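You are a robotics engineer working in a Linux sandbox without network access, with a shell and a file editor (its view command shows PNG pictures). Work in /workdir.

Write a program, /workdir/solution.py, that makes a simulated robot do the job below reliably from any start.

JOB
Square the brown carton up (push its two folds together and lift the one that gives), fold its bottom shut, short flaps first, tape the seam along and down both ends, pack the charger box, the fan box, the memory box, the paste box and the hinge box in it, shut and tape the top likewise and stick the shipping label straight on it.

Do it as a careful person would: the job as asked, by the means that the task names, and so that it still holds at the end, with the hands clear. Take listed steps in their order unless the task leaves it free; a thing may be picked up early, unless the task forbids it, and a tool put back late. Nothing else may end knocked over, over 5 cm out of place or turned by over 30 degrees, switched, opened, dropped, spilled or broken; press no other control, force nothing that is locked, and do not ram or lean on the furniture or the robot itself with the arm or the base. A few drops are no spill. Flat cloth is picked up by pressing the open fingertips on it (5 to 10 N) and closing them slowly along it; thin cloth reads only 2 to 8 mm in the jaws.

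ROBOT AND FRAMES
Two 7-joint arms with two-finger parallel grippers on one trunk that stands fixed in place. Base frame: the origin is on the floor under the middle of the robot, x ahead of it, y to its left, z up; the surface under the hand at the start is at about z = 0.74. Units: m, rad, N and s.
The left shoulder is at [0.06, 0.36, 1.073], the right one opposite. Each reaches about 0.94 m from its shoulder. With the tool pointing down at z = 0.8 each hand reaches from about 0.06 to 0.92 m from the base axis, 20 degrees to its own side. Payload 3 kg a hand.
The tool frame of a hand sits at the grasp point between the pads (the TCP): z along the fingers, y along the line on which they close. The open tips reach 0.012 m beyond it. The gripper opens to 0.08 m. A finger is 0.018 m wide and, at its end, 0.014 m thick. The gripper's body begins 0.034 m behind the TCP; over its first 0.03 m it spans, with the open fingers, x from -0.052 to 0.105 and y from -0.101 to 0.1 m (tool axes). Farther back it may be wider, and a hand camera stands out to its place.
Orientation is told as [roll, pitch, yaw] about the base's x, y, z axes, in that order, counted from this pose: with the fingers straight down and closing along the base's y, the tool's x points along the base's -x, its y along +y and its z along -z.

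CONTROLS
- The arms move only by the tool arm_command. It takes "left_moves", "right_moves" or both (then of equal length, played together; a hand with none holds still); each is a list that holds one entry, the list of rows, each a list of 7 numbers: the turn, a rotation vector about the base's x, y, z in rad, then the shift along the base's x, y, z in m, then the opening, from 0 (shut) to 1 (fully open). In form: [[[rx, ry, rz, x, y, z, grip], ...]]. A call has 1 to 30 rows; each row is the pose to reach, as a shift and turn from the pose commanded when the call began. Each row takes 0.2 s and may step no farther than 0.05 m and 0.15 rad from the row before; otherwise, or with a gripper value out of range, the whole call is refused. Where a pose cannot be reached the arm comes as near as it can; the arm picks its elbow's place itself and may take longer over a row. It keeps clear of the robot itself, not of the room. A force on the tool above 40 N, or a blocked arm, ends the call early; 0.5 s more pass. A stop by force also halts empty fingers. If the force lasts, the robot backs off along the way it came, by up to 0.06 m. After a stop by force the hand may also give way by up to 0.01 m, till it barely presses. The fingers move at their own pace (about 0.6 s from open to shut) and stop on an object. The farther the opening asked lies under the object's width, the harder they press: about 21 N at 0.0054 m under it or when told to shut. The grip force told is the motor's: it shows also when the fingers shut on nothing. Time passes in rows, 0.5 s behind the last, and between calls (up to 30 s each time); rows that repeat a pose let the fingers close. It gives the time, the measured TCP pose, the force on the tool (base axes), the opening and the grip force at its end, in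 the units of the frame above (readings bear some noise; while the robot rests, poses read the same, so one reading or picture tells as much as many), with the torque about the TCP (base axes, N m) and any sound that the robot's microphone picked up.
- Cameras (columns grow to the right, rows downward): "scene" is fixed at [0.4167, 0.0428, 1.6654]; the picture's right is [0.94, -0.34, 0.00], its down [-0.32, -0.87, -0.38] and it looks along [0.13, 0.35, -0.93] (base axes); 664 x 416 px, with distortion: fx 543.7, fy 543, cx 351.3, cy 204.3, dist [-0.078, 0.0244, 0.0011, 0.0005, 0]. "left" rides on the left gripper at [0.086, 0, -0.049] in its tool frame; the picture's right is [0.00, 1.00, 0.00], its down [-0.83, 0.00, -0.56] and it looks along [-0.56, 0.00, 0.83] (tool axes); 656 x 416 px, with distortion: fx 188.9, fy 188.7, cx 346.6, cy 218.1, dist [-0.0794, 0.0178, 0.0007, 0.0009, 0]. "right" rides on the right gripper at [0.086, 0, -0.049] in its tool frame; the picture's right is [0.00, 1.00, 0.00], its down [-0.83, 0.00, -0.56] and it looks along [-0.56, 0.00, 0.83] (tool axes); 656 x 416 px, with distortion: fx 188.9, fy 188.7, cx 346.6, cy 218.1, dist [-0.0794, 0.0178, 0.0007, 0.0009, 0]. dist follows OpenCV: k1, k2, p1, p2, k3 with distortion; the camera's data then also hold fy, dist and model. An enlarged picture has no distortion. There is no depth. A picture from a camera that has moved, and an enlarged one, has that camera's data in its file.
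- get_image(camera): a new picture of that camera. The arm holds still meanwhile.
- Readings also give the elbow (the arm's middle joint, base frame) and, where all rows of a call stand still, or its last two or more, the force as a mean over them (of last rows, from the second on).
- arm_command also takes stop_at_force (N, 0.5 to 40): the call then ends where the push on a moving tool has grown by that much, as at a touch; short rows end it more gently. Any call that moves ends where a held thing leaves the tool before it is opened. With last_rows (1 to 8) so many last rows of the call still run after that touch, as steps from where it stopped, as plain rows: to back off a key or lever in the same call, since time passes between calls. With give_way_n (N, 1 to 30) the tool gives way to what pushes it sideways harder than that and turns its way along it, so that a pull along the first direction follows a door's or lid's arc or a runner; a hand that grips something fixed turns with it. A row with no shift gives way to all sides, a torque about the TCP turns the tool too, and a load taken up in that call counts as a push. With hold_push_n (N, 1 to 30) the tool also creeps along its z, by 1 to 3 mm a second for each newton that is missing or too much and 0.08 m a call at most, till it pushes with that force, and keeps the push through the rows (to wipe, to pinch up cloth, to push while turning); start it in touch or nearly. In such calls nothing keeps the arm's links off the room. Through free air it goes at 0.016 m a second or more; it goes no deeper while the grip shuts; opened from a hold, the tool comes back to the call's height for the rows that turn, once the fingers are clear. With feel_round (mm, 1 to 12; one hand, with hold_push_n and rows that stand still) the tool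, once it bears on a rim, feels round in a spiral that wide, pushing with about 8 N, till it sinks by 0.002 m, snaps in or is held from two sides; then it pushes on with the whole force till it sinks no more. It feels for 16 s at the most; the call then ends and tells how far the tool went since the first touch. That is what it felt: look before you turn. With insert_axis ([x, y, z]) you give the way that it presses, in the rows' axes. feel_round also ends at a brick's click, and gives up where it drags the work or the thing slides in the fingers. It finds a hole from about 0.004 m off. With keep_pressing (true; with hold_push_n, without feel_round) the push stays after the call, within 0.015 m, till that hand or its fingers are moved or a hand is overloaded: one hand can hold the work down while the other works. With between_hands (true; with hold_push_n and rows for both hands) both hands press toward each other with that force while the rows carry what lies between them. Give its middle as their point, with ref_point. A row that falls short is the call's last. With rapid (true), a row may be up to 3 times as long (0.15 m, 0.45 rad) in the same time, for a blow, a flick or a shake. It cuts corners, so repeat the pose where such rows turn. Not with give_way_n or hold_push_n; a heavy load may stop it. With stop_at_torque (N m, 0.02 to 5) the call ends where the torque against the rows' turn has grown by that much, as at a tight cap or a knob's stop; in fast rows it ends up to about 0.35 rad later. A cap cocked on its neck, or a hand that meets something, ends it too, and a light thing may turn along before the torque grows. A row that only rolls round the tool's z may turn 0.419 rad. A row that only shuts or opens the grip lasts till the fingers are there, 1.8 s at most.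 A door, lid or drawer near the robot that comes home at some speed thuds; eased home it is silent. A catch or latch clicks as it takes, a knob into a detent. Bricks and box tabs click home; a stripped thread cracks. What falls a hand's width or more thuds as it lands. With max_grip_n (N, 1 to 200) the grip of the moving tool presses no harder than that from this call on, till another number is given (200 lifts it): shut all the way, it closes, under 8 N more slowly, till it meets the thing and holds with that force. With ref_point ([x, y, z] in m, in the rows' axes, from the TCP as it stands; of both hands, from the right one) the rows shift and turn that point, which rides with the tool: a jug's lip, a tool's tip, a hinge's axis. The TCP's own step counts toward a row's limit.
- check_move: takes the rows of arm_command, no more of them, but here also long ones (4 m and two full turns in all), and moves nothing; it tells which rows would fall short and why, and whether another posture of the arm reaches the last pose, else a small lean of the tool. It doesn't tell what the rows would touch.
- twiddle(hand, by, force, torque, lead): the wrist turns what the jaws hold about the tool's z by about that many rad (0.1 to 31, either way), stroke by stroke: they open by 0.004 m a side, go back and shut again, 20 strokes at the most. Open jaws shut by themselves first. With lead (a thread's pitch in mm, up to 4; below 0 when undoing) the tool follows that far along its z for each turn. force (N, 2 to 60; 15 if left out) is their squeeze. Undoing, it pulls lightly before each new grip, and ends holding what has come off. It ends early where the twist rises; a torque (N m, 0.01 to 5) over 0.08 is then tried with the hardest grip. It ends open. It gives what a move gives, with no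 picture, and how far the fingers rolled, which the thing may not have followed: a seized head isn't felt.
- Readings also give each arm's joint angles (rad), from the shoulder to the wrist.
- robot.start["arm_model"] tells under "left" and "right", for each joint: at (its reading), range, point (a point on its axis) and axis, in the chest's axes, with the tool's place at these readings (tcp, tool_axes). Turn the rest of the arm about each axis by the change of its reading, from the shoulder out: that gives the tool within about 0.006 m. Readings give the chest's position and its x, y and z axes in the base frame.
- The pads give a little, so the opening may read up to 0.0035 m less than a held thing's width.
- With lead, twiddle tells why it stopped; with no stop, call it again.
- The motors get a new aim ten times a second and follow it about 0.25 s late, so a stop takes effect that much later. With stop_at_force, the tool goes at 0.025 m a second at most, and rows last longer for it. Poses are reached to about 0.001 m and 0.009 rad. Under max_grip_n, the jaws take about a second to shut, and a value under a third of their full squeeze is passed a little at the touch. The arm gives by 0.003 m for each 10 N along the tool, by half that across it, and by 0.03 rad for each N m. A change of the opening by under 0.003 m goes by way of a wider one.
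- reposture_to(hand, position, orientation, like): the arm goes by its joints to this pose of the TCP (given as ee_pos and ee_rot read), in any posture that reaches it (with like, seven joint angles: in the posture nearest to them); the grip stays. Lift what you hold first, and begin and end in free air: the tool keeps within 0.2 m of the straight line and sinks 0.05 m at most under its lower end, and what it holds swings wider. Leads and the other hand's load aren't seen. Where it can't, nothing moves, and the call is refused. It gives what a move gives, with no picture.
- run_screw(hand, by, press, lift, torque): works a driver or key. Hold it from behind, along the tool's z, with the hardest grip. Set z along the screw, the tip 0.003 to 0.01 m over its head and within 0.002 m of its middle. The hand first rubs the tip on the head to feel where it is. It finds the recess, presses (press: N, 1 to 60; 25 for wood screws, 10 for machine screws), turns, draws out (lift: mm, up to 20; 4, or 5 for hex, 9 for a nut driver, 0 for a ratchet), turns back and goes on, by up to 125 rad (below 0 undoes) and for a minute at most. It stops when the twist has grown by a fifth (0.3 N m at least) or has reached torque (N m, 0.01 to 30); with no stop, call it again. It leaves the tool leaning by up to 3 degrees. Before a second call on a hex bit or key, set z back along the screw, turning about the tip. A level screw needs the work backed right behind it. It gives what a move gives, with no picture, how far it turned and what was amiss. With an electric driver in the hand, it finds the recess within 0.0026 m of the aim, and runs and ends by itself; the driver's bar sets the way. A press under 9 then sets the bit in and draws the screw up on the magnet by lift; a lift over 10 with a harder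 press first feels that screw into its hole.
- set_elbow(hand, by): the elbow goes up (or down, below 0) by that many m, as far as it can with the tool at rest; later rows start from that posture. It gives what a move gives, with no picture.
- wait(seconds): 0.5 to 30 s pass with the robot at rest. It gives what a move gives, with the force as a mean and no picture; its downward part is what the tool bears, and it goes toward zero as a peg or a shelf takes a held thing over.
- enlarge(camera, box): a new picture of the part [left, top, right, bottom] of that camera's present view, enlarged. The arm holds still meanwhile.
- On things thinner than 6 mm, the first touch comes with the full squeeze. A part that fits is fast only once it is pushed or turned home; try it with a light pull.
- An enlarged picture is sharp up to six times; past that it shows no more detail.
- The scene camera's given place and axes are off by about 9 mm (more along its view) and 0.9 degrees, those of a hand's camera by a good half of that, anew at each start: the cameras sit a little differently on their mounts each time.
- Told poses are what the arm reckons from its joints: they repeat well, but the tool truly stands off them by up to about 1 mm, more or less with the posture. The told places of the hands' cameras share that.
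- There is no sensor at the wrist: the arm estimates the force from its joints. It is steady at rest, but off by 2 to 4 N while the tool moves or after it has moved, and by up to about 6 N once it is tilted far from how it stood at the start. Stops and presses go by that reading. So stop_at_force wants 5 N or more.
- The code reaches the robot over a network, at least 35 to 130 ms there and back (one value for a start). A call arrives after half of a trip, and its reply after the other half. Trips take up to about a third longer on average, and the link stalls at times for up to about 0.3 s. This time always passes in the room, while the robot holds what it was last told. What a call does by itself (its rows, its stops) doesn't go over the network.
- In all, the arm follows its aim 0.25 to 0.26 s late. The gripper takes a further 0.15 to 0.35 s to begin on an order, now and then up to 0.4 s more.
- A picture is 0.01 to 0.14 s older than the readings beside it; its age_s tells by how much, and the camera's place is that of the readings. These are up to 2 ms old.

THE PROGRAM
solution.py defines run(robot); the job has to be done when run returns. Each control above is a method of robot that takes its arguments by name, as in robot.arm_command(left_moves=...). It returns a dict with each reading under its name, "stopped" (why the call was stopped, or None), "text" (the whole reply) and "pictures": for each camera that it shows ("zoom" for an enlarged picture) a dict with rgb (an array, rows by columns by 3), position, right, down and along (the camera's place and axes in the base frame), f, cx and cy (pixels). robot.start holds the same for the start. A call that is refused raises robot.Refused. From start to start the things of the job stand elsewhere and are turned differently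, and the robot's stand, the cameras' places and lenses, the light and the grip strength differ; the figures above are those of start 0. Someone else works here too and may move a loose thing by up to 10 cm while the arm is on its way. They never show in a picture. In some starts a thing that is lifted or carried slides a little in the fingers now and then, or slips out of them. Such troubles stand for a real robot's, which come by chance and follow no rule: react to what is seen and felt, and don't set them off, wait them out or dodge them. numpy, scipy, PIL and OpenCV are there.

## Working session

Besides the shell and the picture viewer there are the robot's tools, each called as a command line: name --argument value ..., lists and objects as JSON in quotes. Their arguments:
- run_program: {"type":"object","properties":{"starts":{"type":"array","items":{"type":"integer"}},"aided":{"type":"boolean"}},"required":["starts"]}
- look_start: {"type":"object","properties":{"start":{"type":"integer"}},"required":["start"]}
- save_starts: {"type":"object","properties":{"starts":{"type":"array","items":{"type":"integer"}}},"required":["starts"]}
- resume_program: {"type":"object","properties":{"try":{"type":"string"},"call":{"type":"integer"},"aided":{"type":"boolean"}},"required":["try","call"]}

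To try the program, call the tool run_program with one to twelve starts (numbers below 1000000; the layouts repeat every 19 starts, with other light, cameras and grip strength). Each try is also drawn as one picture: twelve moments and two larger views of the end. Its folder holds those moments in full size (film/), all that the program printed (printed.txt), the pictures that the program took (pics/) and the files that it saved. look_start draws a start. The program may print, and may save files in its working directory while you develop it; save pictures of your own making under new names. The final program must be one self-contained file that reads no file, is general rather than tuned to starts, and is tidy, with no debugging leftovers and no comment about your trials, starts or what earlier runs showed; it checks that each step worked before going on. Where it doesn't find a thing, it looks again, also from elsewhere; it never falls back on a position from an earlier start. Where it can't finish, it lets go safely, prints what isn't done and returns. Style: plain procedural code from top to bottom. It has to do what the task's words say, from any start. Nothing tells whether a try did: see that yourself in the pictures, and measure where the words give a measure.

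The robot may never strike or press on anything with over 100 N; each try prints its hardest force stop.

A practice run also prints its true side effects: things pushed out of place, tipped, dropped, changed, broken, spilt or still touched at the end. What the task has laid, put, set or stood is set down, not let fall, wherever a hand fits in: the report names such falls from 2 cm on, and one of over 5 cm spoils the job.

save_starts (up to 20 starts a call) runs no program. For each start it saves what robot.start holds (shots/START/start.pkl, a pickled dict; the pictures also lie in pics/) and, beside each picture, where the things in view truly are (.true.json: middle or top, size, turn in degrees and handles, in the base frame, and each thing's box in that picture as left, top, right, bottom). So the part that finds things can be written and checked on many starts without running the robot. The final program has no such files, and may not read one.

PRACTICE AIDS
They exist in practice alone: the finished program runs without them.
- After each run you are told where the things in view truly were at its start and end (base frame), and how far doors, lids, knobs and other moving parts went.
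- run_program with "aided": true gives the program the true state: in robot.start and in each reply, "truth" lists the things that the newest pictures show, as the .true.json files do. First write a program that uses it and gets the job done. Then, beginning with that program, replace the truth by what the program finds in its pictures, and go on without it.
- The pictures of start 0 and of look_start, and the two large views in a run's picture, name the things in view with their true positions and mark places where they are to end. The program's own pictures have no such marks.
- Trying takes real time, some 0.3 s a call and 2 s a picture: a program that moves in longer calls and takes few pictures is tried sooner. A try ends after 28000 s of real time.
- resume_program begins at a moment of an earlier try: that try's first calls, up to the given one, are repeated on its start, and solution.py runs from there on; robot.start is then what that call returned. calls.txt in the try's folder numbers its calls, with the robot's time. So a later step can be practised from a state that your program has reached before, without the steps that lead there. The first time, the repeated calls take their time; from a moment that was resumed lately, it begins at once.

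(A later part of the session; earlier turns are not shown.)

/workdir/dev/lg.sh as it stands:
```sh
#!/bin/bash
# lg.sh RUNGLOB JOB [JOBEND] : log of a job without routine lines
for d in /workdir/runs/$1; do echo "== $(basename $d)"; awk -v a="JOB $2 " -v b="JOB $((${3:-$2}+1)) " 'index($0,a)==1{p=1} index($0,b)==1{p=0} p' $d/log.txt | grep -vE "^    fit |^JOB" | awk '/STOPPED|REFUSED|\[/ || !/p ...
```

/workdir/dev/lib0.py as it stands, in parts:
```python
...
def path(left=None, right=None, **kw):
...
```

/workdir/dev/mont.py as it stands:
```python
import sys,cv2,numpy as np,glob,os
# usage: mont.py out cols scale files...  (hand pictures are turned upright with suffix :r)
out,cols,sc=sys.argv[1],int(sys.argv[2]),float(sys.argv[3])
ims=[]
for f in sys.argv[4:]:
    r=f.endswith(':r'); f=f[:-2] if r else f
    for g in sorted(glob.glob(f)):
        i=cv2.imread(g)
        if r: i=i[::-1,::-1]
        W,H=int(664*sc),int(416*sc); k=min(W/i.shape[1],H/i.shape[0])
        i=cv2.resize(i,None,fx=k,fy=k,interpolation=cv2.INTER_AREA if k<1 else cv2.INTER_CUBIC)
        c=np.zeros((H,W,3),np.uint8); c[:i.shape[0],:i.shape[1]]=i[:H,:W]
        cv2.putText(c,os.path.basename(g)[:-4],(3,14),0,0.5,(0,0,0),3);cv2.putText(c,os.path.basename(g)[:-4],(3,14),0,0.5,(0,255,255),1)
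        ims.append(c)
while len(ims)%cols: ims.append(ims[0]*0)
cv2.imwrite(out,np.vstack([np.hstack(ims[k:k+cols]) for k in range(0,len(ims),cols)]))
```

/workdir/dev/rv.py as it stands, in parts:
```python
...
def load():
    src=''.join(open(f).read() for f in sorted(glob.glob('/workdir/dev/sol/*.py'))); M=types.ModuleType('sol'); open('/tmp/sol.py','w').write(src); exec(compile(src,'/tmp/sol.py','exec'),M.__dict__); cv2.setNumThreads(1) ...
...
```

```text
truly, at the end (base frame, m): brown carton middle [0.478, 0.187, 0.787], turned 11.0 degrees; shipping label middle [0.488, 0.148, 0.835], turned -79.0 degrees; brown carton front top flap middle [0.486, 0.149, 0.833], turned to 90.3 degrees (shut 90.0, open 0.0); brown carton back top flap middle [0.503, 0.074, 0.833], turned to 90.2 degrees (shut 90.0, open 0.0); brown carton right top flap middle [0.567, 0.126, 0.829], turned to 90.0 degrees (shut 90.0, open 0.0); brown carton left top flap middle [0.422, 0.097, 0.829], turned to 90.0 degrees (shut 90.0, open 0.0); brown carton back wall middle [0.511, 0.036, 0.787], turned to 90.8 degrees (shut 90.0, open 0.0); label feeder middle [0.556, 0.409, 0.777], turned -84.0 degrees; red tape gun middle [0.555, -0.158, 0.769], turned 10.0 degrees; brown carton right wall middle [0.604, 0.134, 0.787], turned to 89.2 degrees (shut 90.0, open 0.0); brown carton left wall middle [0.385, 0.089, 0.787], turned to 89.2 degrees (shut 90.0, open 0.0)
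truly, parts that move: brown carton left bottom flap turns from 90 (shut) to 0 (open) degrees: 0 at the start, 0 to 146.1 on the way, 89.7 at the end; brown carton back top flap turns from 90 (shut) to 0 (open) degrees: 0 at the start, -79.9 to 90.3 on the way, 90.2 at the end; brown carton left wall turns from 90 (shut) to 0 (open) degrees: 2 at the start, 2 to 135 on the way, 89.2 at the end; brown carton front top flap turns from 90 (shut) to 0 (open) degrees: 0 at the start, -80.1 to 90.3 on the way, 90.3 at the end; brown carton front bottom flap turns from 90 (shut) to 0 (open) degrees: 0 at the start, 0 to 90.3 on the way, 90 at the end; brown carton left top flap turns from 90 (shut) to 0 (open) degrees: 0 at the start, -89.5 to 139.1 on the way, 90 at the end; brown carton back wall turns from 90 (shut) to 0 (open) degrees: 178 at the start, 45 to 178 on the way, 90.8 at the end; brown carton back bottom flap turns from 90 (shut) to 0 (open) degrees: 0 at the start, -0.3 to 90.3 on the way, 90 at the end
The carton is packed, taped and labelled.

start 149: the program ran to its end; ended at 935 s after 409 calls; force stops 0; side effects: none; picture: runs/077_start149/film.png
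truly, at the start (base frame, m): charger box middle [0.657, 0.416, 0.755], turned -121.0 degrees; brown carton inside top [0.423, 0.265, 0.818], turned -90.0 degrees; fan box middle [0.648, 0.285, 0.751], turned -88.0 degrees; memory box middle [0.633, 0.174, 0.749], turned -121.0 degrees; paste box middle [0.648, 0.1, 0.752], turned -2.0 degrees; hinge box middle [0.648, 0.035, 0.752], turned 0.0 degrees; shipping label middle [0.473, 0.49, 0.815], turned -90.0 degrees; brown carton back top flap middle [0.547, 0.115, 0.751], turned to 0.0 degrees (shut 90.0, open 0.0); brown carton back wall middle [0.463, 0.115, 0.751], turned to 178.0 degrees (shut 90.0, open 0.0); brown carton right top flap middle [0.543, 0.08, 0.744], turned to -0.0 degrees (shut 90.0, open 0.0); brown carton right wall middle [0.463, 0.08, 0.744], turned to 2.0 degrees (shut 90.0, open 0.0); brown carton back bottom flap middle [0.379, 0.115, 0.751], turned to 0.0 degrees (shut 90.0, open 0.0); brown carton right bottom flap middle [0.383, 0.08, 0.744], turned to -0.0 degrees (shut 90.0, open 0.0); red tape gun middle [0.502, -0.111, 0.769], turned 10.0 degrees; brown carton front top flap middle [0.547, 0.265, 0.742], turned to 0.0 degrees (shut 90.0, open 0.0); brown carton left top flap middle [0.543, 0.3, 0.748], turned to 0.0 degrees (shut 90.0, open 0.0)
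truly, at the end (base frame, m): brown carton middle [0.467, 0.211, 0.787], turned 12.0 degrees; shipping label middle [0.476, 0.173, 0.835], turned -79.0 degrees; brown carton back top flap middle [0.492, 0.099, 0.833], turned to 90.3 degrees (shut 90.0, open 0.0); brown carton left top flap middle [0.411, 0.122, 0.829], turned to 90.0 degrees (shut 90.0, open 0.0); brown carton front top flap middle [0.475, 0.174, 0.833], turned to 90.3 degrees (shut 90.0, open 0.0); brown carton back wall middle [0.499, 0.061, 0.787], turned to 90.6 degrees (shut 90.0, open 0.0); brown carton right top flap middle [0.555, 0.151, 0.829], turned to 90.0 degrees (shut 90.0, open 0.0); brown carton left wall middle [0.374, 0.114, 0.787], turned to 89.4 degrees (shut 90.0, open 0.0); red tape gun middle [0.505, -0.108, 0.769], turned 9.0 degrees; label feeder middle [0.499, 0.49, 0.777], turned -90.0 degrees; brown carton right wall middle [0.593, 0.159, 0.787], turned to 89.4 degrees (shut 90.0, open 0.0)
truly, parts that move: brown carton back top flap turns from 90 (shut) to 0 (open) degrees: 0 at the start, -81.4 to 90.3 on the way, 90.3 at the end; brown carton back wall turns from 90 (shut) to 0 (open) degrees: 178 at the start, 45 to 178 on the way, 90.6 at the end; brown carton right top flap turns from 90 (shut) to 0 (open) degrees: -0 at the start, -90.1 to 146.5 on the way, 90 at the end; brown carton right wall turns from 90 (shut) to 0 (open) degrees: 2 at the start, 2 to 135 on the way, 89.4 at the end; brown carton back bottom flap turns from 90 (shut) to 0 (open) degrees: 0 at the start, -0.3 to 90.3 on the way, 90 at the end; brown carton right bottom flap turns from 90 (shut) to 0 (open) degrees: -0 at the start, -0 to 150.4 on the way, 89.7 at the end; brown carton front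 top flap turns from 90 (shut) to 0 (open) degrees: 0 at the start, -81.2 to 90.3 on the way, 90.3 at the end; brown carton left top flap turns from 90 (shut) to 0 (open) degrees: 0 at the start, -90.6 to 139.1 on the way, 90 at the end
The carton is packed, taped and labelled.

start 150: the program ran to its end; ended at 432 s after 251 calls; force stops 0; side effects: none; picture: runs/077_start150/film.png
truly, at the start (base frame, m): brown carton middle [0.627, 0.22, 0.742], turned -87.0 degrees; charger box middle [0.768, 0.398, 0.755], turned 93.0 degrees; brown carton inside top [0.587, 0.218, 0.818], turned -87.0 degrees; fan box middle [0.803, 0.243, 0.751], turned -81.0 degrees; memory box middle [0.815, 0.129, 0.749], turned 178.0 degrees; paste box middle [0.813, 0.059, 0.752], turned -15.0 degrees; hinge box middle [0.827, -0.002, 0.752], turned 1.0 degrees; shipping label middle [0.596, 0.428, 0.815], turned -90.0 degrees; label feeder middle [0.622, 0.428, 0.777], turned -90.0 degrees; brown carton left bottom flap middle [0.546, 0.251, 0.748], turned to 0.0 degrees (shut 90.0, open 0.0); yellow lead middle [0.569, -0.466, 0.743]; brown carton left wall middle [0.625, 0.255, 0.748], turned to 2.0 degrees (shut 90.0, open 0.0); brown carton front bottom flap middle [0.543, 0.216, 0.742], turned to 0.0 degrees (shut 90.0, open 0.0); red lead middle [0.569, -0.342, 0.743]; blue plug middle [0.678, -0.559, 0.744], turned -90.0 degrees; yellow plug middle [0.68, -0.497, 0.746], turned -90.0 degrees
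truly, at the end (base frame, m): brown carton middle [0.493, 0.126, 0.861], turned -116.0 degrees; charger box middle [0.768, 0.398, 0.755], turned 93.0 degrees; brown carton inside top [0.562, 0.092, 0.901], turned -116.0 degrees; fan box middle [0.803, 0.243, 0.751], turned -81.0 degrees; memory box middle [0.815, 0.129, 0.749], turned 178.0 degrees; paste box middle [0.813, 0.059, 0.752], turned -15.0 degrees; hinge box middle [0.827, -0.002, 0.752], turned 1.0 degrees; shipping label middle [0.596, 0.428, 0.815], turned -90.0 degrees; brown carton back bottom flap middle [0.544, -0.018, 0.945], turned to 0.2 degrees (shut 90.0, open 0.0); brown carton left bottom flap middle [0.568, 0.153, 0.941], turned to 0.2 degrees (shut 90.0, open 0.0); brown carton right bottom flap middle [0.469, -0.046, 0.941], turned to -0.1 degrees (shut 90.0, open 0.0); brown carton back wall middle [0.544, -0.018, 0.861], turned to 135.5 degrees (shut 90.0, open 0.0); brown carton front bottom flap middle [0.493, 0.126, 0.945], turned to -0.1 degrees (shut 90.0, open 0.0); brown carton left wall middle [0.569, 0.153, 0.861], turned to 44.5 degrees (shut 90.0, open 0.0); brown carton right wall middle [0.469, -0.046, 0.861], turned to 44.5 degrees (shut 90.0, open 0.0); red tape gun middle [0.652, -0.161, 0.769], turned 10.0 degrees
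truly, parts that move: brown carton left bottom flap turns from 90 (shut) to 0 (open) degrees: 0 at the start, 0 to 0.2 on the way, 0.2 at the end; brown carton left wall turns from 90 (shut) to 0 (open) degrees: 2 at the start, 2 to 80.2 on the way, 44.5 at the end; brown carton front bottom flap turns from 90 (shut) to 0 (open) degrees: 0 at the start, -0.1 to 0.1 on the way, -0.1 at the end; brown carton left top flap turns from 90 (shut) to 0 (open) degrees: 0 at the start, -0.7 to 0.3 on the way, -0.7 at the end; brown carton front top flap turns from 90 (shut) to 0 (open) degrees: 0 at the start, 0 to 0 on the way, 0 at the end; brown carton back bottom flap turns from 90 (shut) to 0 (open) degrees: 0 at the start, 0 to 0.2 on the way, 0.2 at the end; brown carton right bottom flap turns from 90 (shut) to 0 (open) degrees: -0 at the start, -0.1 to -0 on the way, -0.1 at the end; brown carton back wall turns from 90 (shut) to 0 (open) degrees: 178 at the start, 99.8 to 178 on the way, 135.5 at the end
Trouble in squaring the carton up: stopped in row 20 (left hand): the arm was blocked (forearm on something outside); the commanded pose is now the measured one.
Trouble in squaring the carton up: the bottom is not to be seen.
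Trouble in squaring the carton up: the bottom is not to be seen.
Trouble in squaring the carton up: the bottom is not to be seen.
Trouble in squaring the carton up: the bottom is not to be seen.
Trouble in squaring the carton up: the bottom is not to be seen.
Trouble in squaring the carton up: the bottom is not to be seen.
Trouble in squaring the carton up: the bottom is not to be seen.
Trouble in squaring the carton up: the bottom is not to be seen.
Not done: squaring the carton up, folding the bottom, taping the bottom, turning the carton over, packing the memory box, packing the paste box, packing the charger box, packing the fan box, packing the hinge box, folding the top, taping the top, sticking the label on, pressing the label down.

start 151: the program ran to its end; ended at 903 s after 404 calls; force stops 0; side effects: none; picture: runs/077_start151/film.png
truly, at the start (base frame, m): brown carton middle [0.476, 0.174, 0.742], turned -90.0 degrees; charger box middle [0.766, 0.393, 0.755], turned -170.0 degrees; brown carton inside top [0.437, 0.174, 0.818], turned -90.0 degrees; fan box middle [0.645, 0.364, 0.751], turned -16.0 degrees; memory box middle [0.758, 0.194, 0.749], turned -109.0 degrees; paste box middle [0.666, 0.109, 0.752], turned 22.0 degrees; hinge box middle [0.751, -0.029, 0.752], turned 10.0 degrees; shipping label middle [0.508, 0.45, 0.815], turned -88.0 degrees; label feeder middle [0.534, 0.451, 0.777], turned -88.0 degrees; brown carton left bottom flap middle [0.397, 0.209, 0.748], turned to 0.0 degrees (shut 90.0, open 0.0); brown carton left wall middle [0.476, 0.209, 0.748], turned to 2.0 degrees (shut 90.0, open 0.0); brown carton front bottom flap middle [0.393, 0.174, 0.742], turned to 0.0 degrees (shut 90.0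, open 0.0); brown carton left top flap middle [0.556, 0.208, 0.748], turned to 0.0 degrees (shut 90.0, open 0.0); brown carton back bottom flap middle [0.392, 0.024, 0.751], turned to 0.0 degrees (shut 90.0, open 0.0); brown carton right bottom flap middle [0.396, -0.011, 0.744], turned to -0.0 degrees (shut 90.0, open 0.0); brown carton back wall middle [0.476, 0.024, 0.751], turned to 178.0 degrees (shut 90.0, open 0.0)
truly, at the end (base frame, m): brown carton middle [0.482, 0.186, 0.787], turned 13.0 degrees; shipping label middle [0.491, 0.149, 0.835], turned -77.0 degrees; brown carton front top flap middle [0.491, 0.149, 0.833], turned to 90.3 degrees (shut 90.0, open 0.0); brown carton back top flap middle [0.51, 0.074, 0.833], turned to 90.3 degrees (shut 90.0, open 0.0); brown carton right top flap middle [0.572, 0.128, 0.829], turned to 90.0 degrees (shut 90.0, open 0.0); brown carton left top flap middle [0.429, 0.095, 0.829], turned to 90.0 degrees (shut 90.0, open 0.0); brown carton back wall middle [0.519, 0.037, 0.787], turned to 90.7 degrees (shut 90.0, open 0.0); red tape gun middle [0.556, -0.158, 0.769], turned 9.0 degrees; label feeder middle [0.534, 0.451, 0.777], turned -88.0 degrees; brown carton right wall middle [0.609, 0.137, 0.787], turned to 89.3 degrees (shut 90.0, open 0.0); brown carton left wall middle [0.392, 0.086, 0.787], turned to 89.3 degrees (shut 90.0, open 0.0)
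truly, parts that move: brown carton left bottom flap turns from 90 (shut) to 0 (open) degrees: 0 at the start, 0 to 148.9 on the way, 89.7 at the end; brown carton left wall turns from 90 (shut) to 0 (open) degrees: 2 at the start, 2 to 135 on the way, 89.3 at the end; brown carton front bottom flap turns from 90 (shut) to 0 (open) degrees: 0 at the start, -0.2 to 90.3 on the way, 90 at the end; brown carton left top flap turns from 90 (shut) to 0 (open) degrees: 0 at the start, -89.9 to 138.9 on the way, 90 at the end; brown carton back bottom flap turns from 90 (shut) to 0 (open) degrees: 0 at the start, -0.5 to 90.3 on the way, 90 at the end; brown carton right bottom flap turns from 90 (shut) to 0 (open) degrees: -0 at the start, -0 to 146.7 on the way, 89.7 at the end; brown carton back wall turns from 90 (shut) to 0 (open) degrees: 178 at the start, 45 to 178 on the way, 90.7 at the end; brown carton front top flap turns from 90 (shut) to 0 (open) degrees: 0 at the start, -80.9 to 90.3 on the way, 90.3 at the end
The carton is packed, taped and labelled.

start 152: the program ran to its end; ended at 933 s after 413 calls; force stops 0; side effects: none; picture: runs/077_start152/film.png
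truly, at the start (base frame, m): brown carton middle [0.5, 0.331, 0.742], turned -86.0 degrees; charger box middle [0.693, 0.482, 0.755], turned -118.0 degrees; brown carton inside top [0.461, 0.328, 0.818], turned -86.0 degrees; fan box middle [0.666, 0.35, 0.751], turned -119.0 degrees; memory box middle [0.695, 0.254, 0.749], turned -87.0 degrees; paste box middle [0.771, 0.342, 0.752], turned 101.0 degrees; hinge box middle [0.692, 0.128, 0.752], turned -57.0 degrees; shipping label middle [0.421, 0.53, 0.815], turned -75.0 degrees; label feeder middle [0.446, 0.537, 0.777], turned -75.0 degrees; brown carton left bottom flap middle [0.418, 0.361, 0.748], turned to 0.0 degrees (shut 90.0, open 0.0); brown carton left wall middle [0.498, 0.366, 0.748], turned to 2.0 degrees (shut 90.0, open 0.0); red tape gun middle [0.552, -0.061, 0.769], turned 10.0 degrees; brown carton front bottom flap middle [0.417, 0.325, 0.742], turned to 0.0 degrees (shut 90.0, open 0.0); brown carton left top flap middle [0.578, 0.371, 0.748], turned to 0.0 degrees (shut 90.0, open 0.0); brown carton front top flap middle [0.584, 0.336, 0.742], turned to 0.0 degrees (shut 90.0, open 0.0); brown carton back wall middle [0.51, 0.181, 0.751], turned to 178.0 degrees (shut 90.0, open 0.0)
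truly, at the end (base frame, m): brown carton middle [0.473, 0.235, 0.787], turned 12.0 degrees; shipping label middle [0.486, 0.198, 0.835], turned -79.0 degrees; brown carton back top flap middle [0.5, 0.122, 0.833], turned to 90.3 degrees (shut 90.0, open 0.0); brown carton left top flap middle [0.418, 0.146, 0.829], turned to 90.2 degrees (shut 90.0, open 0.0); brown carton front top flap middle [0.481, 0.197, 0.833], turned to 90.3 degrees (shut 90.0, open 0.0); brown carton right top flap middle [0.563, 0.174, 0.829], turned to 90.0 degrees (shut 90.0, open 0.0); brown carton back wall middle [0.507, 0.085, 0.787], turned to 91.3 degrees (shut 90.0, open 0.0); label feeder middle [0.446, 0.537, 0.777], turned -75.0 degrees; brown carton left wall middle [0.381, 0.137, 0.787], turned to 88.7 degrees (shut 90.0, open 0.0); red tape gun middle [0.553, -0.059, 0.769], turned 9.0 degrees
truly, parts that move: brown carton left bottom flap turns from 90 (shut) to 0 (open) degrees: 0 at the start, 0 to 150 on the way, 89.7 at the end; brown carton left wall turns from 90 (shut) to 0 (open) degrees: 2 at the start, 2 to 135 on the way, 88.7 at the end; brown carton front bottom flap turns from 90 (shut) to 0 (open) degrees: 0 at the start, -0.4 to 90.3 on the way, 90 at the end; brown carton left top flap turns from 90 (shut) to 0 (open) degrees: 0 at the start, -90 to 148.7 on the way, 90.2 at the end; brown carton front top flap turns from 90 (shut) to 0 (open) degrees: 0 at the start, -82 to 90.3 on the way, 90.3 at the end; brown carton back wall turns from 90 (shut) to 0 (open) degrees: 178 at the start, 45 to 178 on the way, 91.3 at the end; brown carton right bottom flap turns from 90 (shut) to 0 (open) degrees: -0 at the start, -0 to 145.8 on the way, 89.7 at the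 end; brown carton back bottom flap turns from 90 (shut) to 0 (open) degrees: 0 at the start, -0.5 to 90.4 on the way, 90 at the end
The carton is packed, taped and labelled.

start 153: the program ran to its end; ended at 897 s after 406 calls; force stops 0; side effects: none; picture: runs/077_start153/film.png
truly, at the start (base frame, m): brown carton middle [0.513, 0.215, 0.742], turned -90.0 degrees; charger box middle [0.722, 0.395, 0.755], turned 28.0 degrees; brown carton inside top [0.473, 0.215, 0.818], turned -90.0 degrees; fan box middle [0.698, 0.235, 0.751], turned -88.0 degrees; memory box middle [0.698, 0.135, 0.749], turned -89.0 degrees; paste box middle [0.659, 0.029, 0.752], turned -92.0 degrees; hinge box middle [0.731, -0.008, 0.752], turned -15.0 degrees; shipping label middle [0.523, 0.44, 0.815], turned -90.0 degrees; label feeder middle [0.549, 0.44, 0.777], turned -90.0 degrees; brown carton left bottom flap middle [0.433, 0.25, 0.748], turned to 0.0 degrees (shut 90.0, open 0.0); brown carton left wall middle [0.513, 0.25, 0.748], turned to 2.0 degrees (shut 90.0, open 0.0); brown carton front bottom flap middle [0.429, 0.215, 0.742], turned to 0.0 degrees (shut 90.0, open 0.0); brown carton back top flap middle [0.597, 0.065, 0.751], turned to 0.0 degrees (shut 90.0, open 0.0); brown carton right top flap middle [0.593, 0.03, 0.744], turned to -0.0 degrees (shut 90.0, open 0.0); brown carton back wall middle [0.513, 0.065, 0.751], turned to 178.0 degrees (shut 90.0, open 0.0); brown carton right wall middle [0.513, 0.03, 0.744], turned to 2.0 degrees (shut 90.0, open 0.0)
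truly, at the end (base frame, m): brown carton middle [0.476, 0.188, 0.787], turned 12.0 degrees; shipping label middle [0.486, 0.148, 0.835], turned -78.0 degrees; brown carton back top flap middle [0.502, 0.075, 0.833], turned to 90.3 degrees (shut 90.0, open 0.0); brown carton left top flap middle [0.421, 0.097, 0.829], turned to 90.0 degrees (shut 90.0, open 0.0); brown carton front top flap middle [0.484, 0.15, 0.833], turned to 90.3 degrees (shut 90.0, open 0.0); brown carton back wall middle [0.51, 0.038, 0.787], turned to 90.6 degrees (shut 90.0, open 0.0); brown carton right top flap middle [0.565, 0.128, 0.829], turned to 90.0 degrees (shut 90.0, open 0.0); label feeder middle [0.549, 0.44, 0.777], turned -90.0 degrees; red tape gun middle [0.553, -0.159, 0.769], turned 10.0 degrees; brown carton left wall middle [0.384, 0.088, 0.787], turned to 89.4 degrees (shut 90.0, open 0.0); brown carton right wall middle [0.602, 0.137, 0.787], turned to 89.4 degrees (shut 90.0, open 0.0)
truly, parts that move: brown carton left bottom flap turns from 90 (shut) to 0 (open) degrees: 0 at the start, 0 to 150.2 on the way, 89.7 at the end; brown carton left wall turns from 90 (shut) to 0 (open) degrees: 2 at the start, 2 to 135 on the way, 89.4 at the end; brown carton front bottom flap turns from 90 (shut) to 0 (open) degrees: 0 at the start, -0.2 to 90.4 on the way, 90 at the end; brown carton back top flap turns from 90 (shut) to 0 (open) degrees: 0 at the start, -81 to 90.3 on the way, 90.3 at the end; brown carton right top flap turns from 90 (shut) to 0 (open) degrees: -0 at the start, -90.2 to 146.4 on the way, 90 at the end; brown carton back wall turns from 90 (shut) to 0 (open) degrees: 178 at the start, 45 to 178 on the way, 90.6 at the end; brown carton right wall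 turns from 90 (shut) to 0 (open) degrees: 2 at the start, 2 to 135 on the way, 89.4 at the end; brown carton left top flap turns from 90 (shut) to 0 (open) degrees: 0 at the start, -89.9 to 139 on the way, 90 at the end
The carton is packed, taped and labelled.
```

```bash
cd /workdir; sed -n 1,75p runs/077_start150/calls.txt | paste - - - -; ls runs/077_start150/ runs/077_start150/film; ls runs/077_start150/pics | head -60 | grep png | paste - - - - - -; ls -d runs/* | awk -F'start' '$2%19==17' | tail -12; cat dev/dry_stubs.py
```

```text
1 1.6 s reposture_to	2 4.2 s reposture_to	3 5.5 s reposture_to	4 6.8 s reposture_to
5 8.3 s reposture_to	6 9.3 s reposture_to	7 10.3 s reposture_to	8 11.6 s reposture_to
9 13.5 s reposture_to	10 15.0 s reposture_to	11 16.8 s reposture_to	12 17.6 s arm_command
13 17.7 s get_image	14 17.9 s get_image	15 20.0 s reposture_to	16 23.0 s reposture_to
17 23.9 s arm_command	18 24.0 s get_image	19 24.1 s get_image	20 28.2 s reposture_to
21 32.1 s reposture_to	22 32.9 s arm_command	23 33.0 s get_image	24 33.2 s get_image
25 35.8 s reposture_to	26 38.3 s reposture_to	27 39.1 s arm_command	28 39.2 s get_image
29 39.4 s get_image	30 63.7 s reposture_to	31 65.9 s reposture_to	32 67.6 s arm_command
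33 67.7 s get_image	34 67.8 s get_image	35 74.4 s arm_command	36 77.2 s reposture_to
37 79.7 s reposture_to	38 81.1 s arm_command	39 81.2 s get_image	40 81.4 s get_image
41 83.9 s reposture_to	42 85.3 s reposture_to	43 87.0 s arm_command	44 93.6 s arm_command
45 100.2 s arm_command	46 105.5 s arm_command	47 107.2 s wait	48 108.4 s arm_command
49 110.4 s arm_command	50 111.8 s arm_command	51 114.1 s arm_command	52 116.4 s reposture_to
53 118.8 s reposture_to	54 120.5 s arm_command	55 120.6 s get_image	56 120.7 s get_image
57 125.2 s reposture_to	58 128.1 s reposture_to	59 128.9 s arm_command	60 129.1 s get_image
61 129.2 s get_image	62 132.9 s reposture_to	63 135.1 s reposture_to	64 135.9 s arm_command
65 136.1 s get_image	66 136.2 s get_image	67 143.0 s reposture_to	68 146.8 s reposture_to
69 147.7 s arm_command	70 147.8 s get_image	71 148.0 s get_image	72 151.8 s wait
73 152.9 s arm_command	74 153.7 s arm_command	75 154.7 s arm_command	
runs/077_start150/:
calls.txt
film
film.png
pics
printed.txt
solution.py

runs/077_start150/film:
00_0s.png
01_23s.png
02_38s.png
03_85s.png
04_106s.png
05_133s.png
06_161s.png
07_206s.png
08_246s.png
09_310s.png
10_363s.png
11_432s.png
000_left.png	000_right.png	000_scene.png	016_left.png	017_right.png	022_left.png
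023_right.png	028_left.png	029_right.png	035_left.png	036_right.png	041_left.png
042_right.png	049_left.png	050_right.png	071_left.png	072_right.png	077_left.png
078_right.png	083_left.png	084_right.png	089_left.png	090_right.png	101_left.png
102_right.png	107_left.png	108_right.png	112_left.png	113_right.png	118_left.png
runs/032_start17
runs/047_start17
runs/062_start55
runs/070_start112
runs/074_start131
runs/077_start150
_bp=best_place; _ps=plan_squaring; _pl=plan_label; _pp=plan_pick; _o=[]
def _rel(p): return '(%.3f,%.3f,%d)'%tuple(p-spot(0,0))
def best_place(*a): p=_bp(*a); _o.append(_rel(p)); return p
def plan_squaring(): p=_ps(); _o.append(_rel(p[0])+'%+d%+d'%tuple(p[1].values())); return p
def pick(n,h,g,_p=pick): _o.append("%s:%s%d,%d"%(n[0],h[0],*g[:2])); return _p(n,h,g)
def drag_free(n,w,_d=drag_free): r=_d(n,w); _o.append("DRAG"+n[0]+"-+"[r]); return r
def plan_label(): p=_pl(); print('  '+' '.join(_o[:5])); print('  '+' '.join(_o[5:])+' '+str(p)); return p
def feel_slide(end): follow(*placed(PLACES[end],tape_steps(end)[2][0])); return 0
def fit(views,guesses,*a,**k): return {n:(g,1) for n,g in guesses.items()}
import os as _os
if _os.environ.get('STOP'):
    def _stop(*a): print('  '+' '.join(_o)); raise SystemError
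    globals()[_os.environ['STOP']]=_stop
_route=route
def route(hand,goal):
    import sys as _s
    w=_route(hand,goal); st=np.linspace(joints_now(hand),goal[None],17,axis=1); c0=way_costs(hand,st)[0]
    if c0>=.5 and _os.environ.get('ROUTE'):
        f=_s._getframe(); n=[]
        while f and len(n)<5: n.append(f.f_code.co_name); f=f.f_back
        print('  route %s %s %.1f -> %.1f bow %.2f sink %.3f stray %.2f'%(hand[0],n[3:],c0,way_costs(hand,w[None])[0],np.linalg.norm(w[8]-st[0,8]),*swerve(tool_poses(hand,st[0])[0])))
    return w
_lab=[0]
def shows(v,name,*a):
    if name!='label': return 0
    _lab[0]+=1; return _lab[0]%2
def let_go(): raise SystemError
_rng=np.random.default_rng(1); _seen={}
def locate(name,*a):
    if name in ('flat','bottom','top') and _os.environ.get('NOISE') and _seen.get(name)!=tuple(PLACES[name][:3]):
        p=PLACES[name].copy(); p[:3]+=_rng.uniform(-1,1,3)*(.003,.003,1)+(0,0,1.5); PLACES[name]=p; _seen[name]=tuple(p[:3])
    return True
def clasp_step(*a,_c=clasp_step):
    if len(a)>4 and a[1]==0: _o.append('lean%d'%a[2])
    return _c(*a)
```

View /workdir/runs/077_start150/film.png

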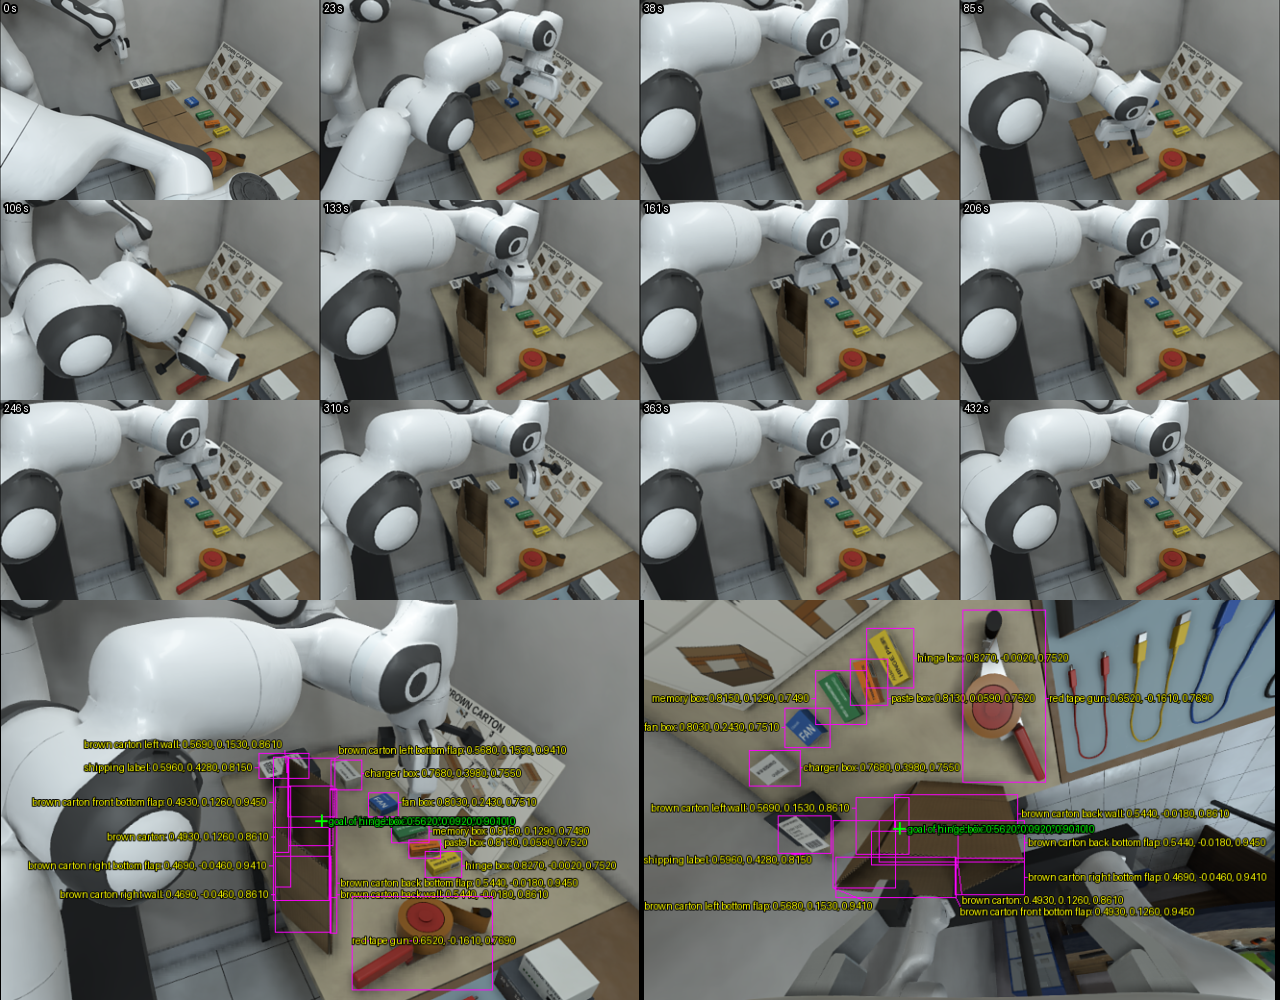

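```bash
cd /workdir; W=200 N=30 dev/lg.sh '070_start112' 0 1;  W=200 N=30 dev/lg.sh '062_start55' 1; python3 dev/mont.py v/m150.png 2 1.0 runs/077_start150/film/03_85s.png runs/077_start150/film/04_106s.png; STOP=fold_shut python3 dev/dry2.py 17 v
```

```text
== 070_start112
    survey 
      table (0.8050,0.0887,0.0)
      leaflet (0.8930,0.1406,2.0)
      gun (0.6527,-0.1600,10.1,0.0,0.0,0.0) ERR(1,1) 0.1
      label (0.5958,0.4275,0.6) ERR(0,-1) 0.6
      flat (0.6309,0.1453,2.8) ERR(-1,0) -0.2
      memory (0.8156,0.1301,-1.2) ERR(1,1) 0.8
      paste (0.8136,0.0593,164.7) ERR(1,0) -0.3
      charger (0.7681,0.3987,93.1) ERR(0,1) 0.1
      fan (0.8035,0.2440,8.9) ERR(0,1) -0.1
      hinge (0.8278,-0.0008,1.0) ERR(1,2) -0.0
      feeder (0.5958,0.4275,0.6)
      left mount (3,1,-4) (0.3,0.1,-0.3) table (0.12,0.24,4.94)
      right mount (1,0,-4) (0.9,0.6,0.0) table (0.11,0.23,4.85) 
    plan_squaring ['(0.5050,0.0887,0.0)', {1: 1, -1: 1}] 
#28 t67 rp draw_flat:9<square_up:4 l q(0.1,0.5,-0.0,1.7,0.3,1.1,-0.0) dq0.02
#29 t69 rp draw_flat:9<square_up:4 r q(0.6,0.6,0.0,1.7,0.0,0.9,-0.0) dq0.02
    locate True flat (0.6324,0.1428,2.3) ERR(0,-2) -0.7  
#33 t77 mv draw_flat:16 |l F(1,0,-1) o0.0 |r F(-2,0,0) o0.0
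    locate True flat (0.5081,0.0928,1.4) ERR(1,1) 0.4  
#39 t87 rp stand_up:3<square_up:5 l q(0.6,0.1,-0.5,2.4,0.1,1.1,-1.5) dq0.02
#40 t88 rp stand_up:3<square_up:5 r q(0.5,0.2,-0.1,2.2,0.2,1.1,-1.3) dq0.05
#42 t96 mv stand_up:4 |l e(0,4,0) F(1,8,-3) o3.9 |r e(1,-4,0) F(1,-9,2) o3.0
#43 t103 mv stand_up:9 |l e(1,0,0) F(0,2,-4) o3.9 |r e(0,-1,0) F(-3,-1,1) o3.0
#44 t110 mv stand_up:9 |l e(-1,1,1) F(1,1,-4) o3.9 |r e(0,-1,0) F(-3,-2,-2) o3.0
#45 t114 mv stand_up:9 |l e(3,8,0) F(6,16,1) o3.2 |r e(1,-7,0) F(-6,-17,1) o2.3
#46 t124 wait stand_up:10 |l e(3,8,0) F(4,14,-1) o3.2 |r e(1,-7,-1) F(-7,-17,0) o2.3
#47 t131 mv stand_up:11 |l F(0,-1,-2) o3.9 |r F(-2,0,2) o3.0
#48 t134 mv stand_up:11 |l F(0,0,-3) o3.9 |r e(0,0,1) F(-4,0,-2) o3.0
    locate True bottom (0.5223,0.0284,40.8,-9.7,0.9,-2.2,2.2,2.0) ERR(11,10) 0.8 bbf=0 btf=0 bw=79 fbf=0 lbf=0 ltf=0 lw=101 rbf=-0 rw=101 
== 062_start55
    plan_squaring ['(0.4950,0.0946,0.0)', {1: 1, -1: 1}] 
#25 t60 rp draw_flat:9<square_up:4 l q(0.1,0.5,0.1,1.7,0.3,1.1,-0.0) dq0.01
#26 t63 rp draw_flat:9<square_up:4 r q(0.6,0.6,0.0,1.7,0.0,0.9,-0.0) dq0.01
    locate True flat (0.6314,0.1422,2.2) ERR(-1,-3) -0.8  
#30 t71 mv draw_flat:16 |l F(-1,0,-2) o0.0 |r e(0,0,-1) F(0,0,-1) o0.0
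    locate True flat (0.4989,0.0989,1.3) ERR(1,1) 0.3  
#36 t81 rp stand_up:3<square_up:5 l q(0.5,0.0,-0.4,2.4,0.1,1.0,-1.5) dq0.11
#37 t83 rp stand_up:3<square_up:5 r q(0.5,0.2,-0.0,2.2,0.3,1.1,-1.3) dq0.05
#39 t91 mv stand_up:4 |l e(0,4,0) F(-1,8,-1) o4.3 |r e(0,-3,0) F(2,-9,2) o3.4
#40 t98 mv stand_up:9 |l e(0,1,0) F(-2,2,-2) o4.3 |r e(0,-1,1) F(2,0,-2) o3.4
#41 t104 mv stand_up:9 |l e(1,0,-1) F(-2,2,-4) o4.1 |r e(0,0,-1) F(3,1,-3) o3.2
#42 t108 mv stand_up:9 |l e(3,7,2) F(0,15,1) o3.9 |r e(2,-7,0) F(1,-12,0) o3.2
#43 t119 wait stand_up:10 |l e(3,7,1) F(1,15,-2) o3.7 |r e(1,-6,0) F(1,-11,0) o3.1
#44 t125 mv stand_up:11 |l F(-3,1,-1) o4.1 |r e(0,1,1) F(2,3,-2) o3.4
#45 t128 mv stand_up:11 |l e(0,0,-1) F(-2,1,-3) o4.1 |r F(2,2,0) o3.4
    locate True bottom (0.5137,0.0749,41.3,-9.9,0.6,-0.3,1.2,2.7) ERR(11,10) 1.3 bbf=0 btf=0 bw=79 fbf=0 lbf=0 ltf=0 lw=101 rbf=-0 rw=101 
    END 1 bbf=0 btf=0 bw=79 fbf=0 lbf=0 lw=101 rbf=-0 rw=101
== 17: 33 calls, 92 s sim, cpu 9
  look::786~: l.hand/wall 3
   look right q [ 0.45  0.14 -0.    1.75  0.11  1.49  0.42]
   look left q [ 0.08 -0.07  0.26  2.23 -0.21  1.21  0.33]
   look left q [ 0.11 -0.03  0.    1.96  0.03  1.47  0.1 ]
   look left q [ 0.15  0.44  0.03  1.42 -0.19  1.77 -0.34]
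   look right q [ 0.44  0.73 -0.01  0.96 -0.04  1.98 -0.1 ]
   look left q [ 0.1   0.08 -0.    1.85 -0.    1.22 -2.69]
   look right q [ 0.42  0.24 -0.    1.62  0.    1.27 -2.37]
   look left q [ 0.11 -0.11  0.01  2.02  0.    1.23 -1.46]
   look right q [ 0.46  0.06 -0.    1.81  0.    1.27 -1.11]
   draw_flat left q [ 0.1   0.52  0.02  1.73  0.32  1.14 -0.03]
   draw_flat right q [ 0.63  0.57  0.01  1.68  0.05  0.87 -0.05]
   look left q [ 0.11 -0.11 -0.    2.02 -0.    1.23 -1.46]
   look right q [ 0.46  0.06 -0.    1.81  0.    1.27 -1.11]
   stand_up right q [ 0.58  0.18 -0.1   2.2   0.27  1.06 -1.25]
   stand_up left q [ 0.61  0.05 -0.5   2.39  0.11  1.06 -1.53]
   look left q [ 0.11 -0.11 -0.    2.02 -0.    1.23 -1.46]
   look right q [ 0.46  0.06 -0.    1.81  0.    1.27 -1.11]
  (0.050,-0.040,0)+1+1
```

View /workdir/v/m150.png

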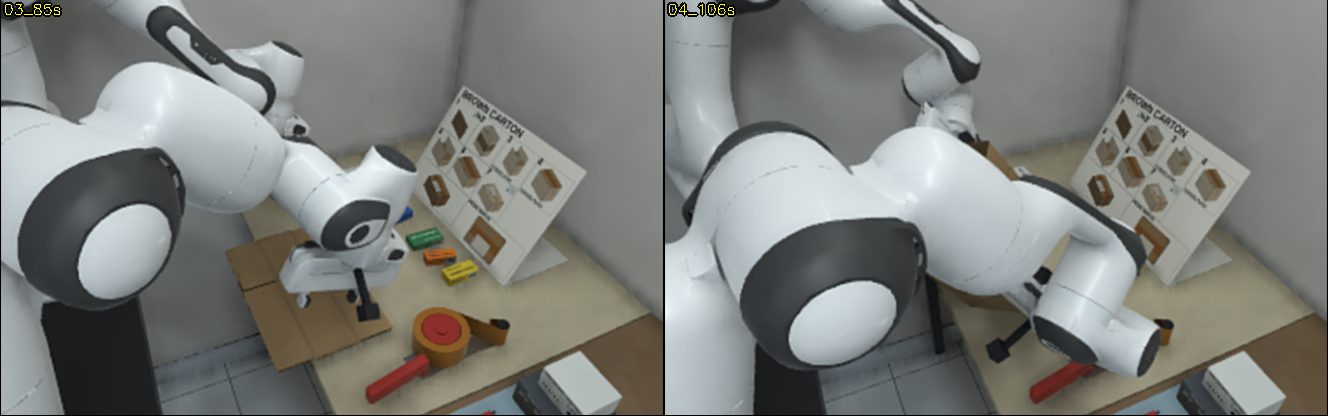

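```bash
cd /workdir; cat > solution.py <<'E'
def run(robot):
    for k, v in robot.start.items():
        if k not in ('pictures', 'truth', 'text', 'arm_model'): print(k, v)
E
cat > /tmp/sv.py <<'E'
import sys,json,glob,pickle,types; sys.path.insert(0,'/workdir/dev')
from rv import *
def table(d):
    M=load(); n=int(d.split('start')[-1]); st=pickle.load(open('/workdir/shots/%d/start.pkl'%(n%19),'rb'))
    fs=sorted(f for f in glob.glob(d+'/pics/*.json') if '000_' not in f)[:14]
    for f in fs:
        j=json.load(open(f)); print(f[-14:],np.array(j['position']),np.array(j['along']))
    print(st['left_ee_pos'],st['right_ee_pos'])
table('/workdir/runs/077_start150')
table('/workdir/runs/074_start131')
E
python3 /tmp/sv.py
```

```text
/016_left.json [0.378 0.053 1.18 ] [ 0.334 -0.002 -0.943]
017_right.json [ 0.38  -0.348  1.18 ] [ 0.33   0.002 -0.944]
/022_left.json [0.596 0.327 1.156] [ 0.066 -0.035 -0.997]
023_right.json [ 0.597 -0.124  1.155] [ 0.065  0.041 -0.997]
/028_left.json [0.72  0.332 1.169] [-0.527 -0.195 -0.827]
029_right.json [ 0.721 -0.128  1.169] [-0.527  0.193 -0.828]
/035_left.json [0.574 0.388 1.19 ] [ 0.002 -0.563 -0.827]
036_right.json [ 0.575 -0.185  1.188] [ 0.001  0.565 -0.826]
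/041_left.json [0.598 0.251 0.986] [ 0.341 -0.224 -0.913]
042_right.json [ 0.538 -0.002  0.961] [ 0.442  0.39  -0.808]
/049_left.json [0.575 0.388 1.19 ] [-0.001 -0.56  -0.829]
050_right.json [ 0.575 -0.185  1.189] [-0.001  0.561 -0.828]
/071_left.json [0.574 0.389 1.19 ] [ 0.003 -0.562 -0.827]
072_right.json [ 0.575 -0.185  1.189] [-0.001  0.562 -0.827]
[0.4863, 0.4281, 1.027] [0.4807, -0.0661, 0.9922]
/008_left.json [0.379 0.02  1.181] [ 0.329  0.003 -0.944]
009_right.json [ 0.38  -0.381  1.18 ] [ 0.326  0.002 -0.945]
/015_left.json [0.596 0.296 1.156] [ 0.061 -0.04  -0.997]
016_right.json [ 0.597 -0.156  1.155] [ 0.064  0.041 -0.997]
/021_left.json [0.72 0.3  1.17] [-0.528 -0.19  -0.828]
022_right.json [ 0.722 -0.16   1.169] [-0.53   0.191 -0.826]
/027_left.json [0.574 0.357 1.191] [ 0.001 -0.559 -0.829]
028_right.json [ 0.575 -0.216  1.189] [-0.     0.562 -0.827]
/033_left.json [0.596 0.25  0.986] [ 0.34  -0.225 -0.913]
034_right.json [ 0.536 -0.002  0.961] [ 0.441  0.385 -0.811]
/041_left.json [0.575 0.357 1.189] [-0.001 -0.565 -0.825]
042_right.json [ 0.575 -0.216  1.189] [ 0.001  0.562 -0.828]
/063_left.json [0.575 0.357 1.19 ] [-0.001 -0.566 -0.825]
064_right.json [ 0.575 -0.216  1.189] [ 0.     0.561 -0.828]
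[0.4863, 0.4281, 1.027] [0.4807, -0.0661, 0.9922]
```

resume_program --try "077_start150" --call 46

```text
start 150: the program ran to its end; ended at 106 s after 0 calls; force stops 0; side effects: px carton is still touched; px carton right is still touched; px carton back is still touched; px carton left is still touched; picture: runs/078_start150/film.png
truly, at the start (base frame, m): brown carton middle [0.627, 0.22, 0.742], turned -87.0 degrees; charger box middle [0.768, 0.398, 0.755], turned 93.0 degrees; brown carton inside top [0.587, 0.218, 0.818], turned -87.0 degrees; fan box middle [0.803, 0.243, 0.751], turned -81.0 degrees; memory box middle [0.815, 0.129, 0.749], turned 178.0 degrees; paste box middle [0.813, 0.059, 0.752], turned -15.0 degrees; hinge box middle [0.827, -0.002, 0.752], turned 1.0 degrees; shipping label middle [0.596, 0.428, 0.815], turned -90.0 degrees; label feeder middle [0.622, 0.428, 0.777], turned -90.0 degrees; brown carton left bottom flap middle [0.546, 0.251, 0.748], turned to 0.0 degrees (shut 90.0, open 0.0); yellow lead middle [0.569, -0.466, 0.743]; brown carton left wall middle [0.625, 0.255, 0.748], turned to 2.0 degrees (shut 90.0, open 0.0); brown carton front bottom flap middle [0.543, 0.216, 0.742], turned to 0.0 degrees (shut 90.0, open 0.0); red lead middle [0.569, -0.342, 0.743]; blue plug middle [0.678, -0.559, 0.744], turned -90.0 degrees; yellow plug middle [0.68, -0.497, 0.746], turned -90.0 degrees
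truly, at the end (base frame, m): brown carton middle [0.468, 0.113, 0.915], turned -122.0 degrees; charger box middle [0.768, 0.398, 0.755], turned 93.0 degrees; fan box middle [0.803, 0.243, 0.751], turned -81.0 degrees; memory box middle [0.815, 0.129, 0.749], turned 178.0 degrees; paste box middle [0.813, 0.059, 0.752], turned -15.0 degrees; hinge box middle [0.827, -0.002, 0.752], turned 1.0 degrees; shipping label middle [0.596, 0.428, 0.815], turned -90.0 degrees; brown carton right wall middle [0.458, -0.032, 0.908], turned to 80.1 degrees (shut 90.0, open 0.0); brown carton left wall middle [0.571, 0.148, 0.978], turned to 80.1 degrees (shut 90.0, open 0.0); brown carton right bottom flap middle [0.416, -0.033, 0.976], turned to -0.0 degrees (shut 90.0, open 0.0); brown carton left bottom flap middle [0.529, 0.147, 1.046], turned to 0.0 degrees (shut 90.0, open 0.0); brown carton back wall middle [0.56, 0.003, 0.97], turned to 99.9 degrees (shut 90.0, open 0.0); brown carton front bottom flap middle [0.425, 0.112, 0.987], turned to 0.1 degrees (shut 90.0, open 0.0); brown carton back bottom flap middle [0.516, 0.002, 1.042], turned to 0.0 degrees (shut 90.0, open 0.0); brown carton left top flap middle [0.612, 0.148, 0.91], turned to 0.3 degrees (shut 90.0, open 0.0); brown carton right top flap middle [0.499, -0.031, 0.839], turned to -0.0 degrees (shut 90.0, open 0.0)
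truly, parts that move: brown carton left bottom flap turns from 90 (shut) to 0 (open) degrees: 0 at the start, 0 to 0 on the way, 0 at the end; brown carton left wall turns from 90 (shut) to 0 (open) degrees: 2 at the start, 2 to 80.1 on the way, 80.1 at the end; brown carton front bottom flap turns from 90 (shut) to 0 (open) degrees: 0 at the start, 0 to 0.1 on the way, 0.1 at the end; brown carton left top flap turns from 90 (shut) to 0 (open) degrees: 0 at the start, 0 to 0.3 on the way, 0.3 at the end; brown carton front top flap turns from 90 (shut) to 0 (open) degrees: 0 at the start, 0 to 0 on the way, 0 at the end; brown carton back bottom flap turns from 90 (shut) to 0 (open) degrees: 0 at the start, 0 to 0 on the way, 0 at the end; brown carton right bottom flap turns from 90 (shut) to 0 (open) degrees: -0 at the start, -0 to -0 on the way, -0 at the end; brown carton back wall turns from 90 (shut) to 0 (open) degrees: 178 at the start, 99.9 to 178 on the way, 99.9 at the end
stopped stopped in row 20 (left hand): the arm was blocked (forearm on something outside); the commanded pose is now the measured one
time_s 105.5
left_ee_pos [0.5097, 0.2153, 0.9724]
left_ee_rot [-1.285, -0.499, -0.548]
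left_force [-1.0, 0.2, -0.5]
left_ft_torque [0.13, -0.13, 0.1]
left_opening 0.0046
left_grasp_force 0.1
left_joint angles [-0.545, 0.358, 0.485, 2.169, 0.929, 1.546, -1.449]
left_elbow [0.2331, 0.4201, 1.344]
right_ee_pos [0.4887, -0.1003, 0.9576]
right_ee_rot [1.29, -0.497, 0.539]
right_force [-0.7, -0.6, 1.5]
right_ft_torque [-0.14, 0.02, -0.15]
right_opening 0.0035
right_grasp_force 0.1
right_joint angles [0.143, 0.312, 0.016, 2.227, 1.229, 1.499, -1.499]
right_elbow [0.233, -0.3342, 1.348]
left joints allow a turn about the tool's z of [3.142, -3.491]
right joints allow a turn about the tool's z of [3.491, -2.094]
the left forearm leant on something, up to 26 N 
chest position [-0.0, 0.0, 1.073]
chest axes [[1.0, 0.0, 0.0], [0.0, 1.0, 0.0002], [0.0, -0.0002, 1.0]]
stops so far 1
stopped in row 20 (left hand) the arm was blocked (forearm on something outside); the commanded pose is now the measured one
```

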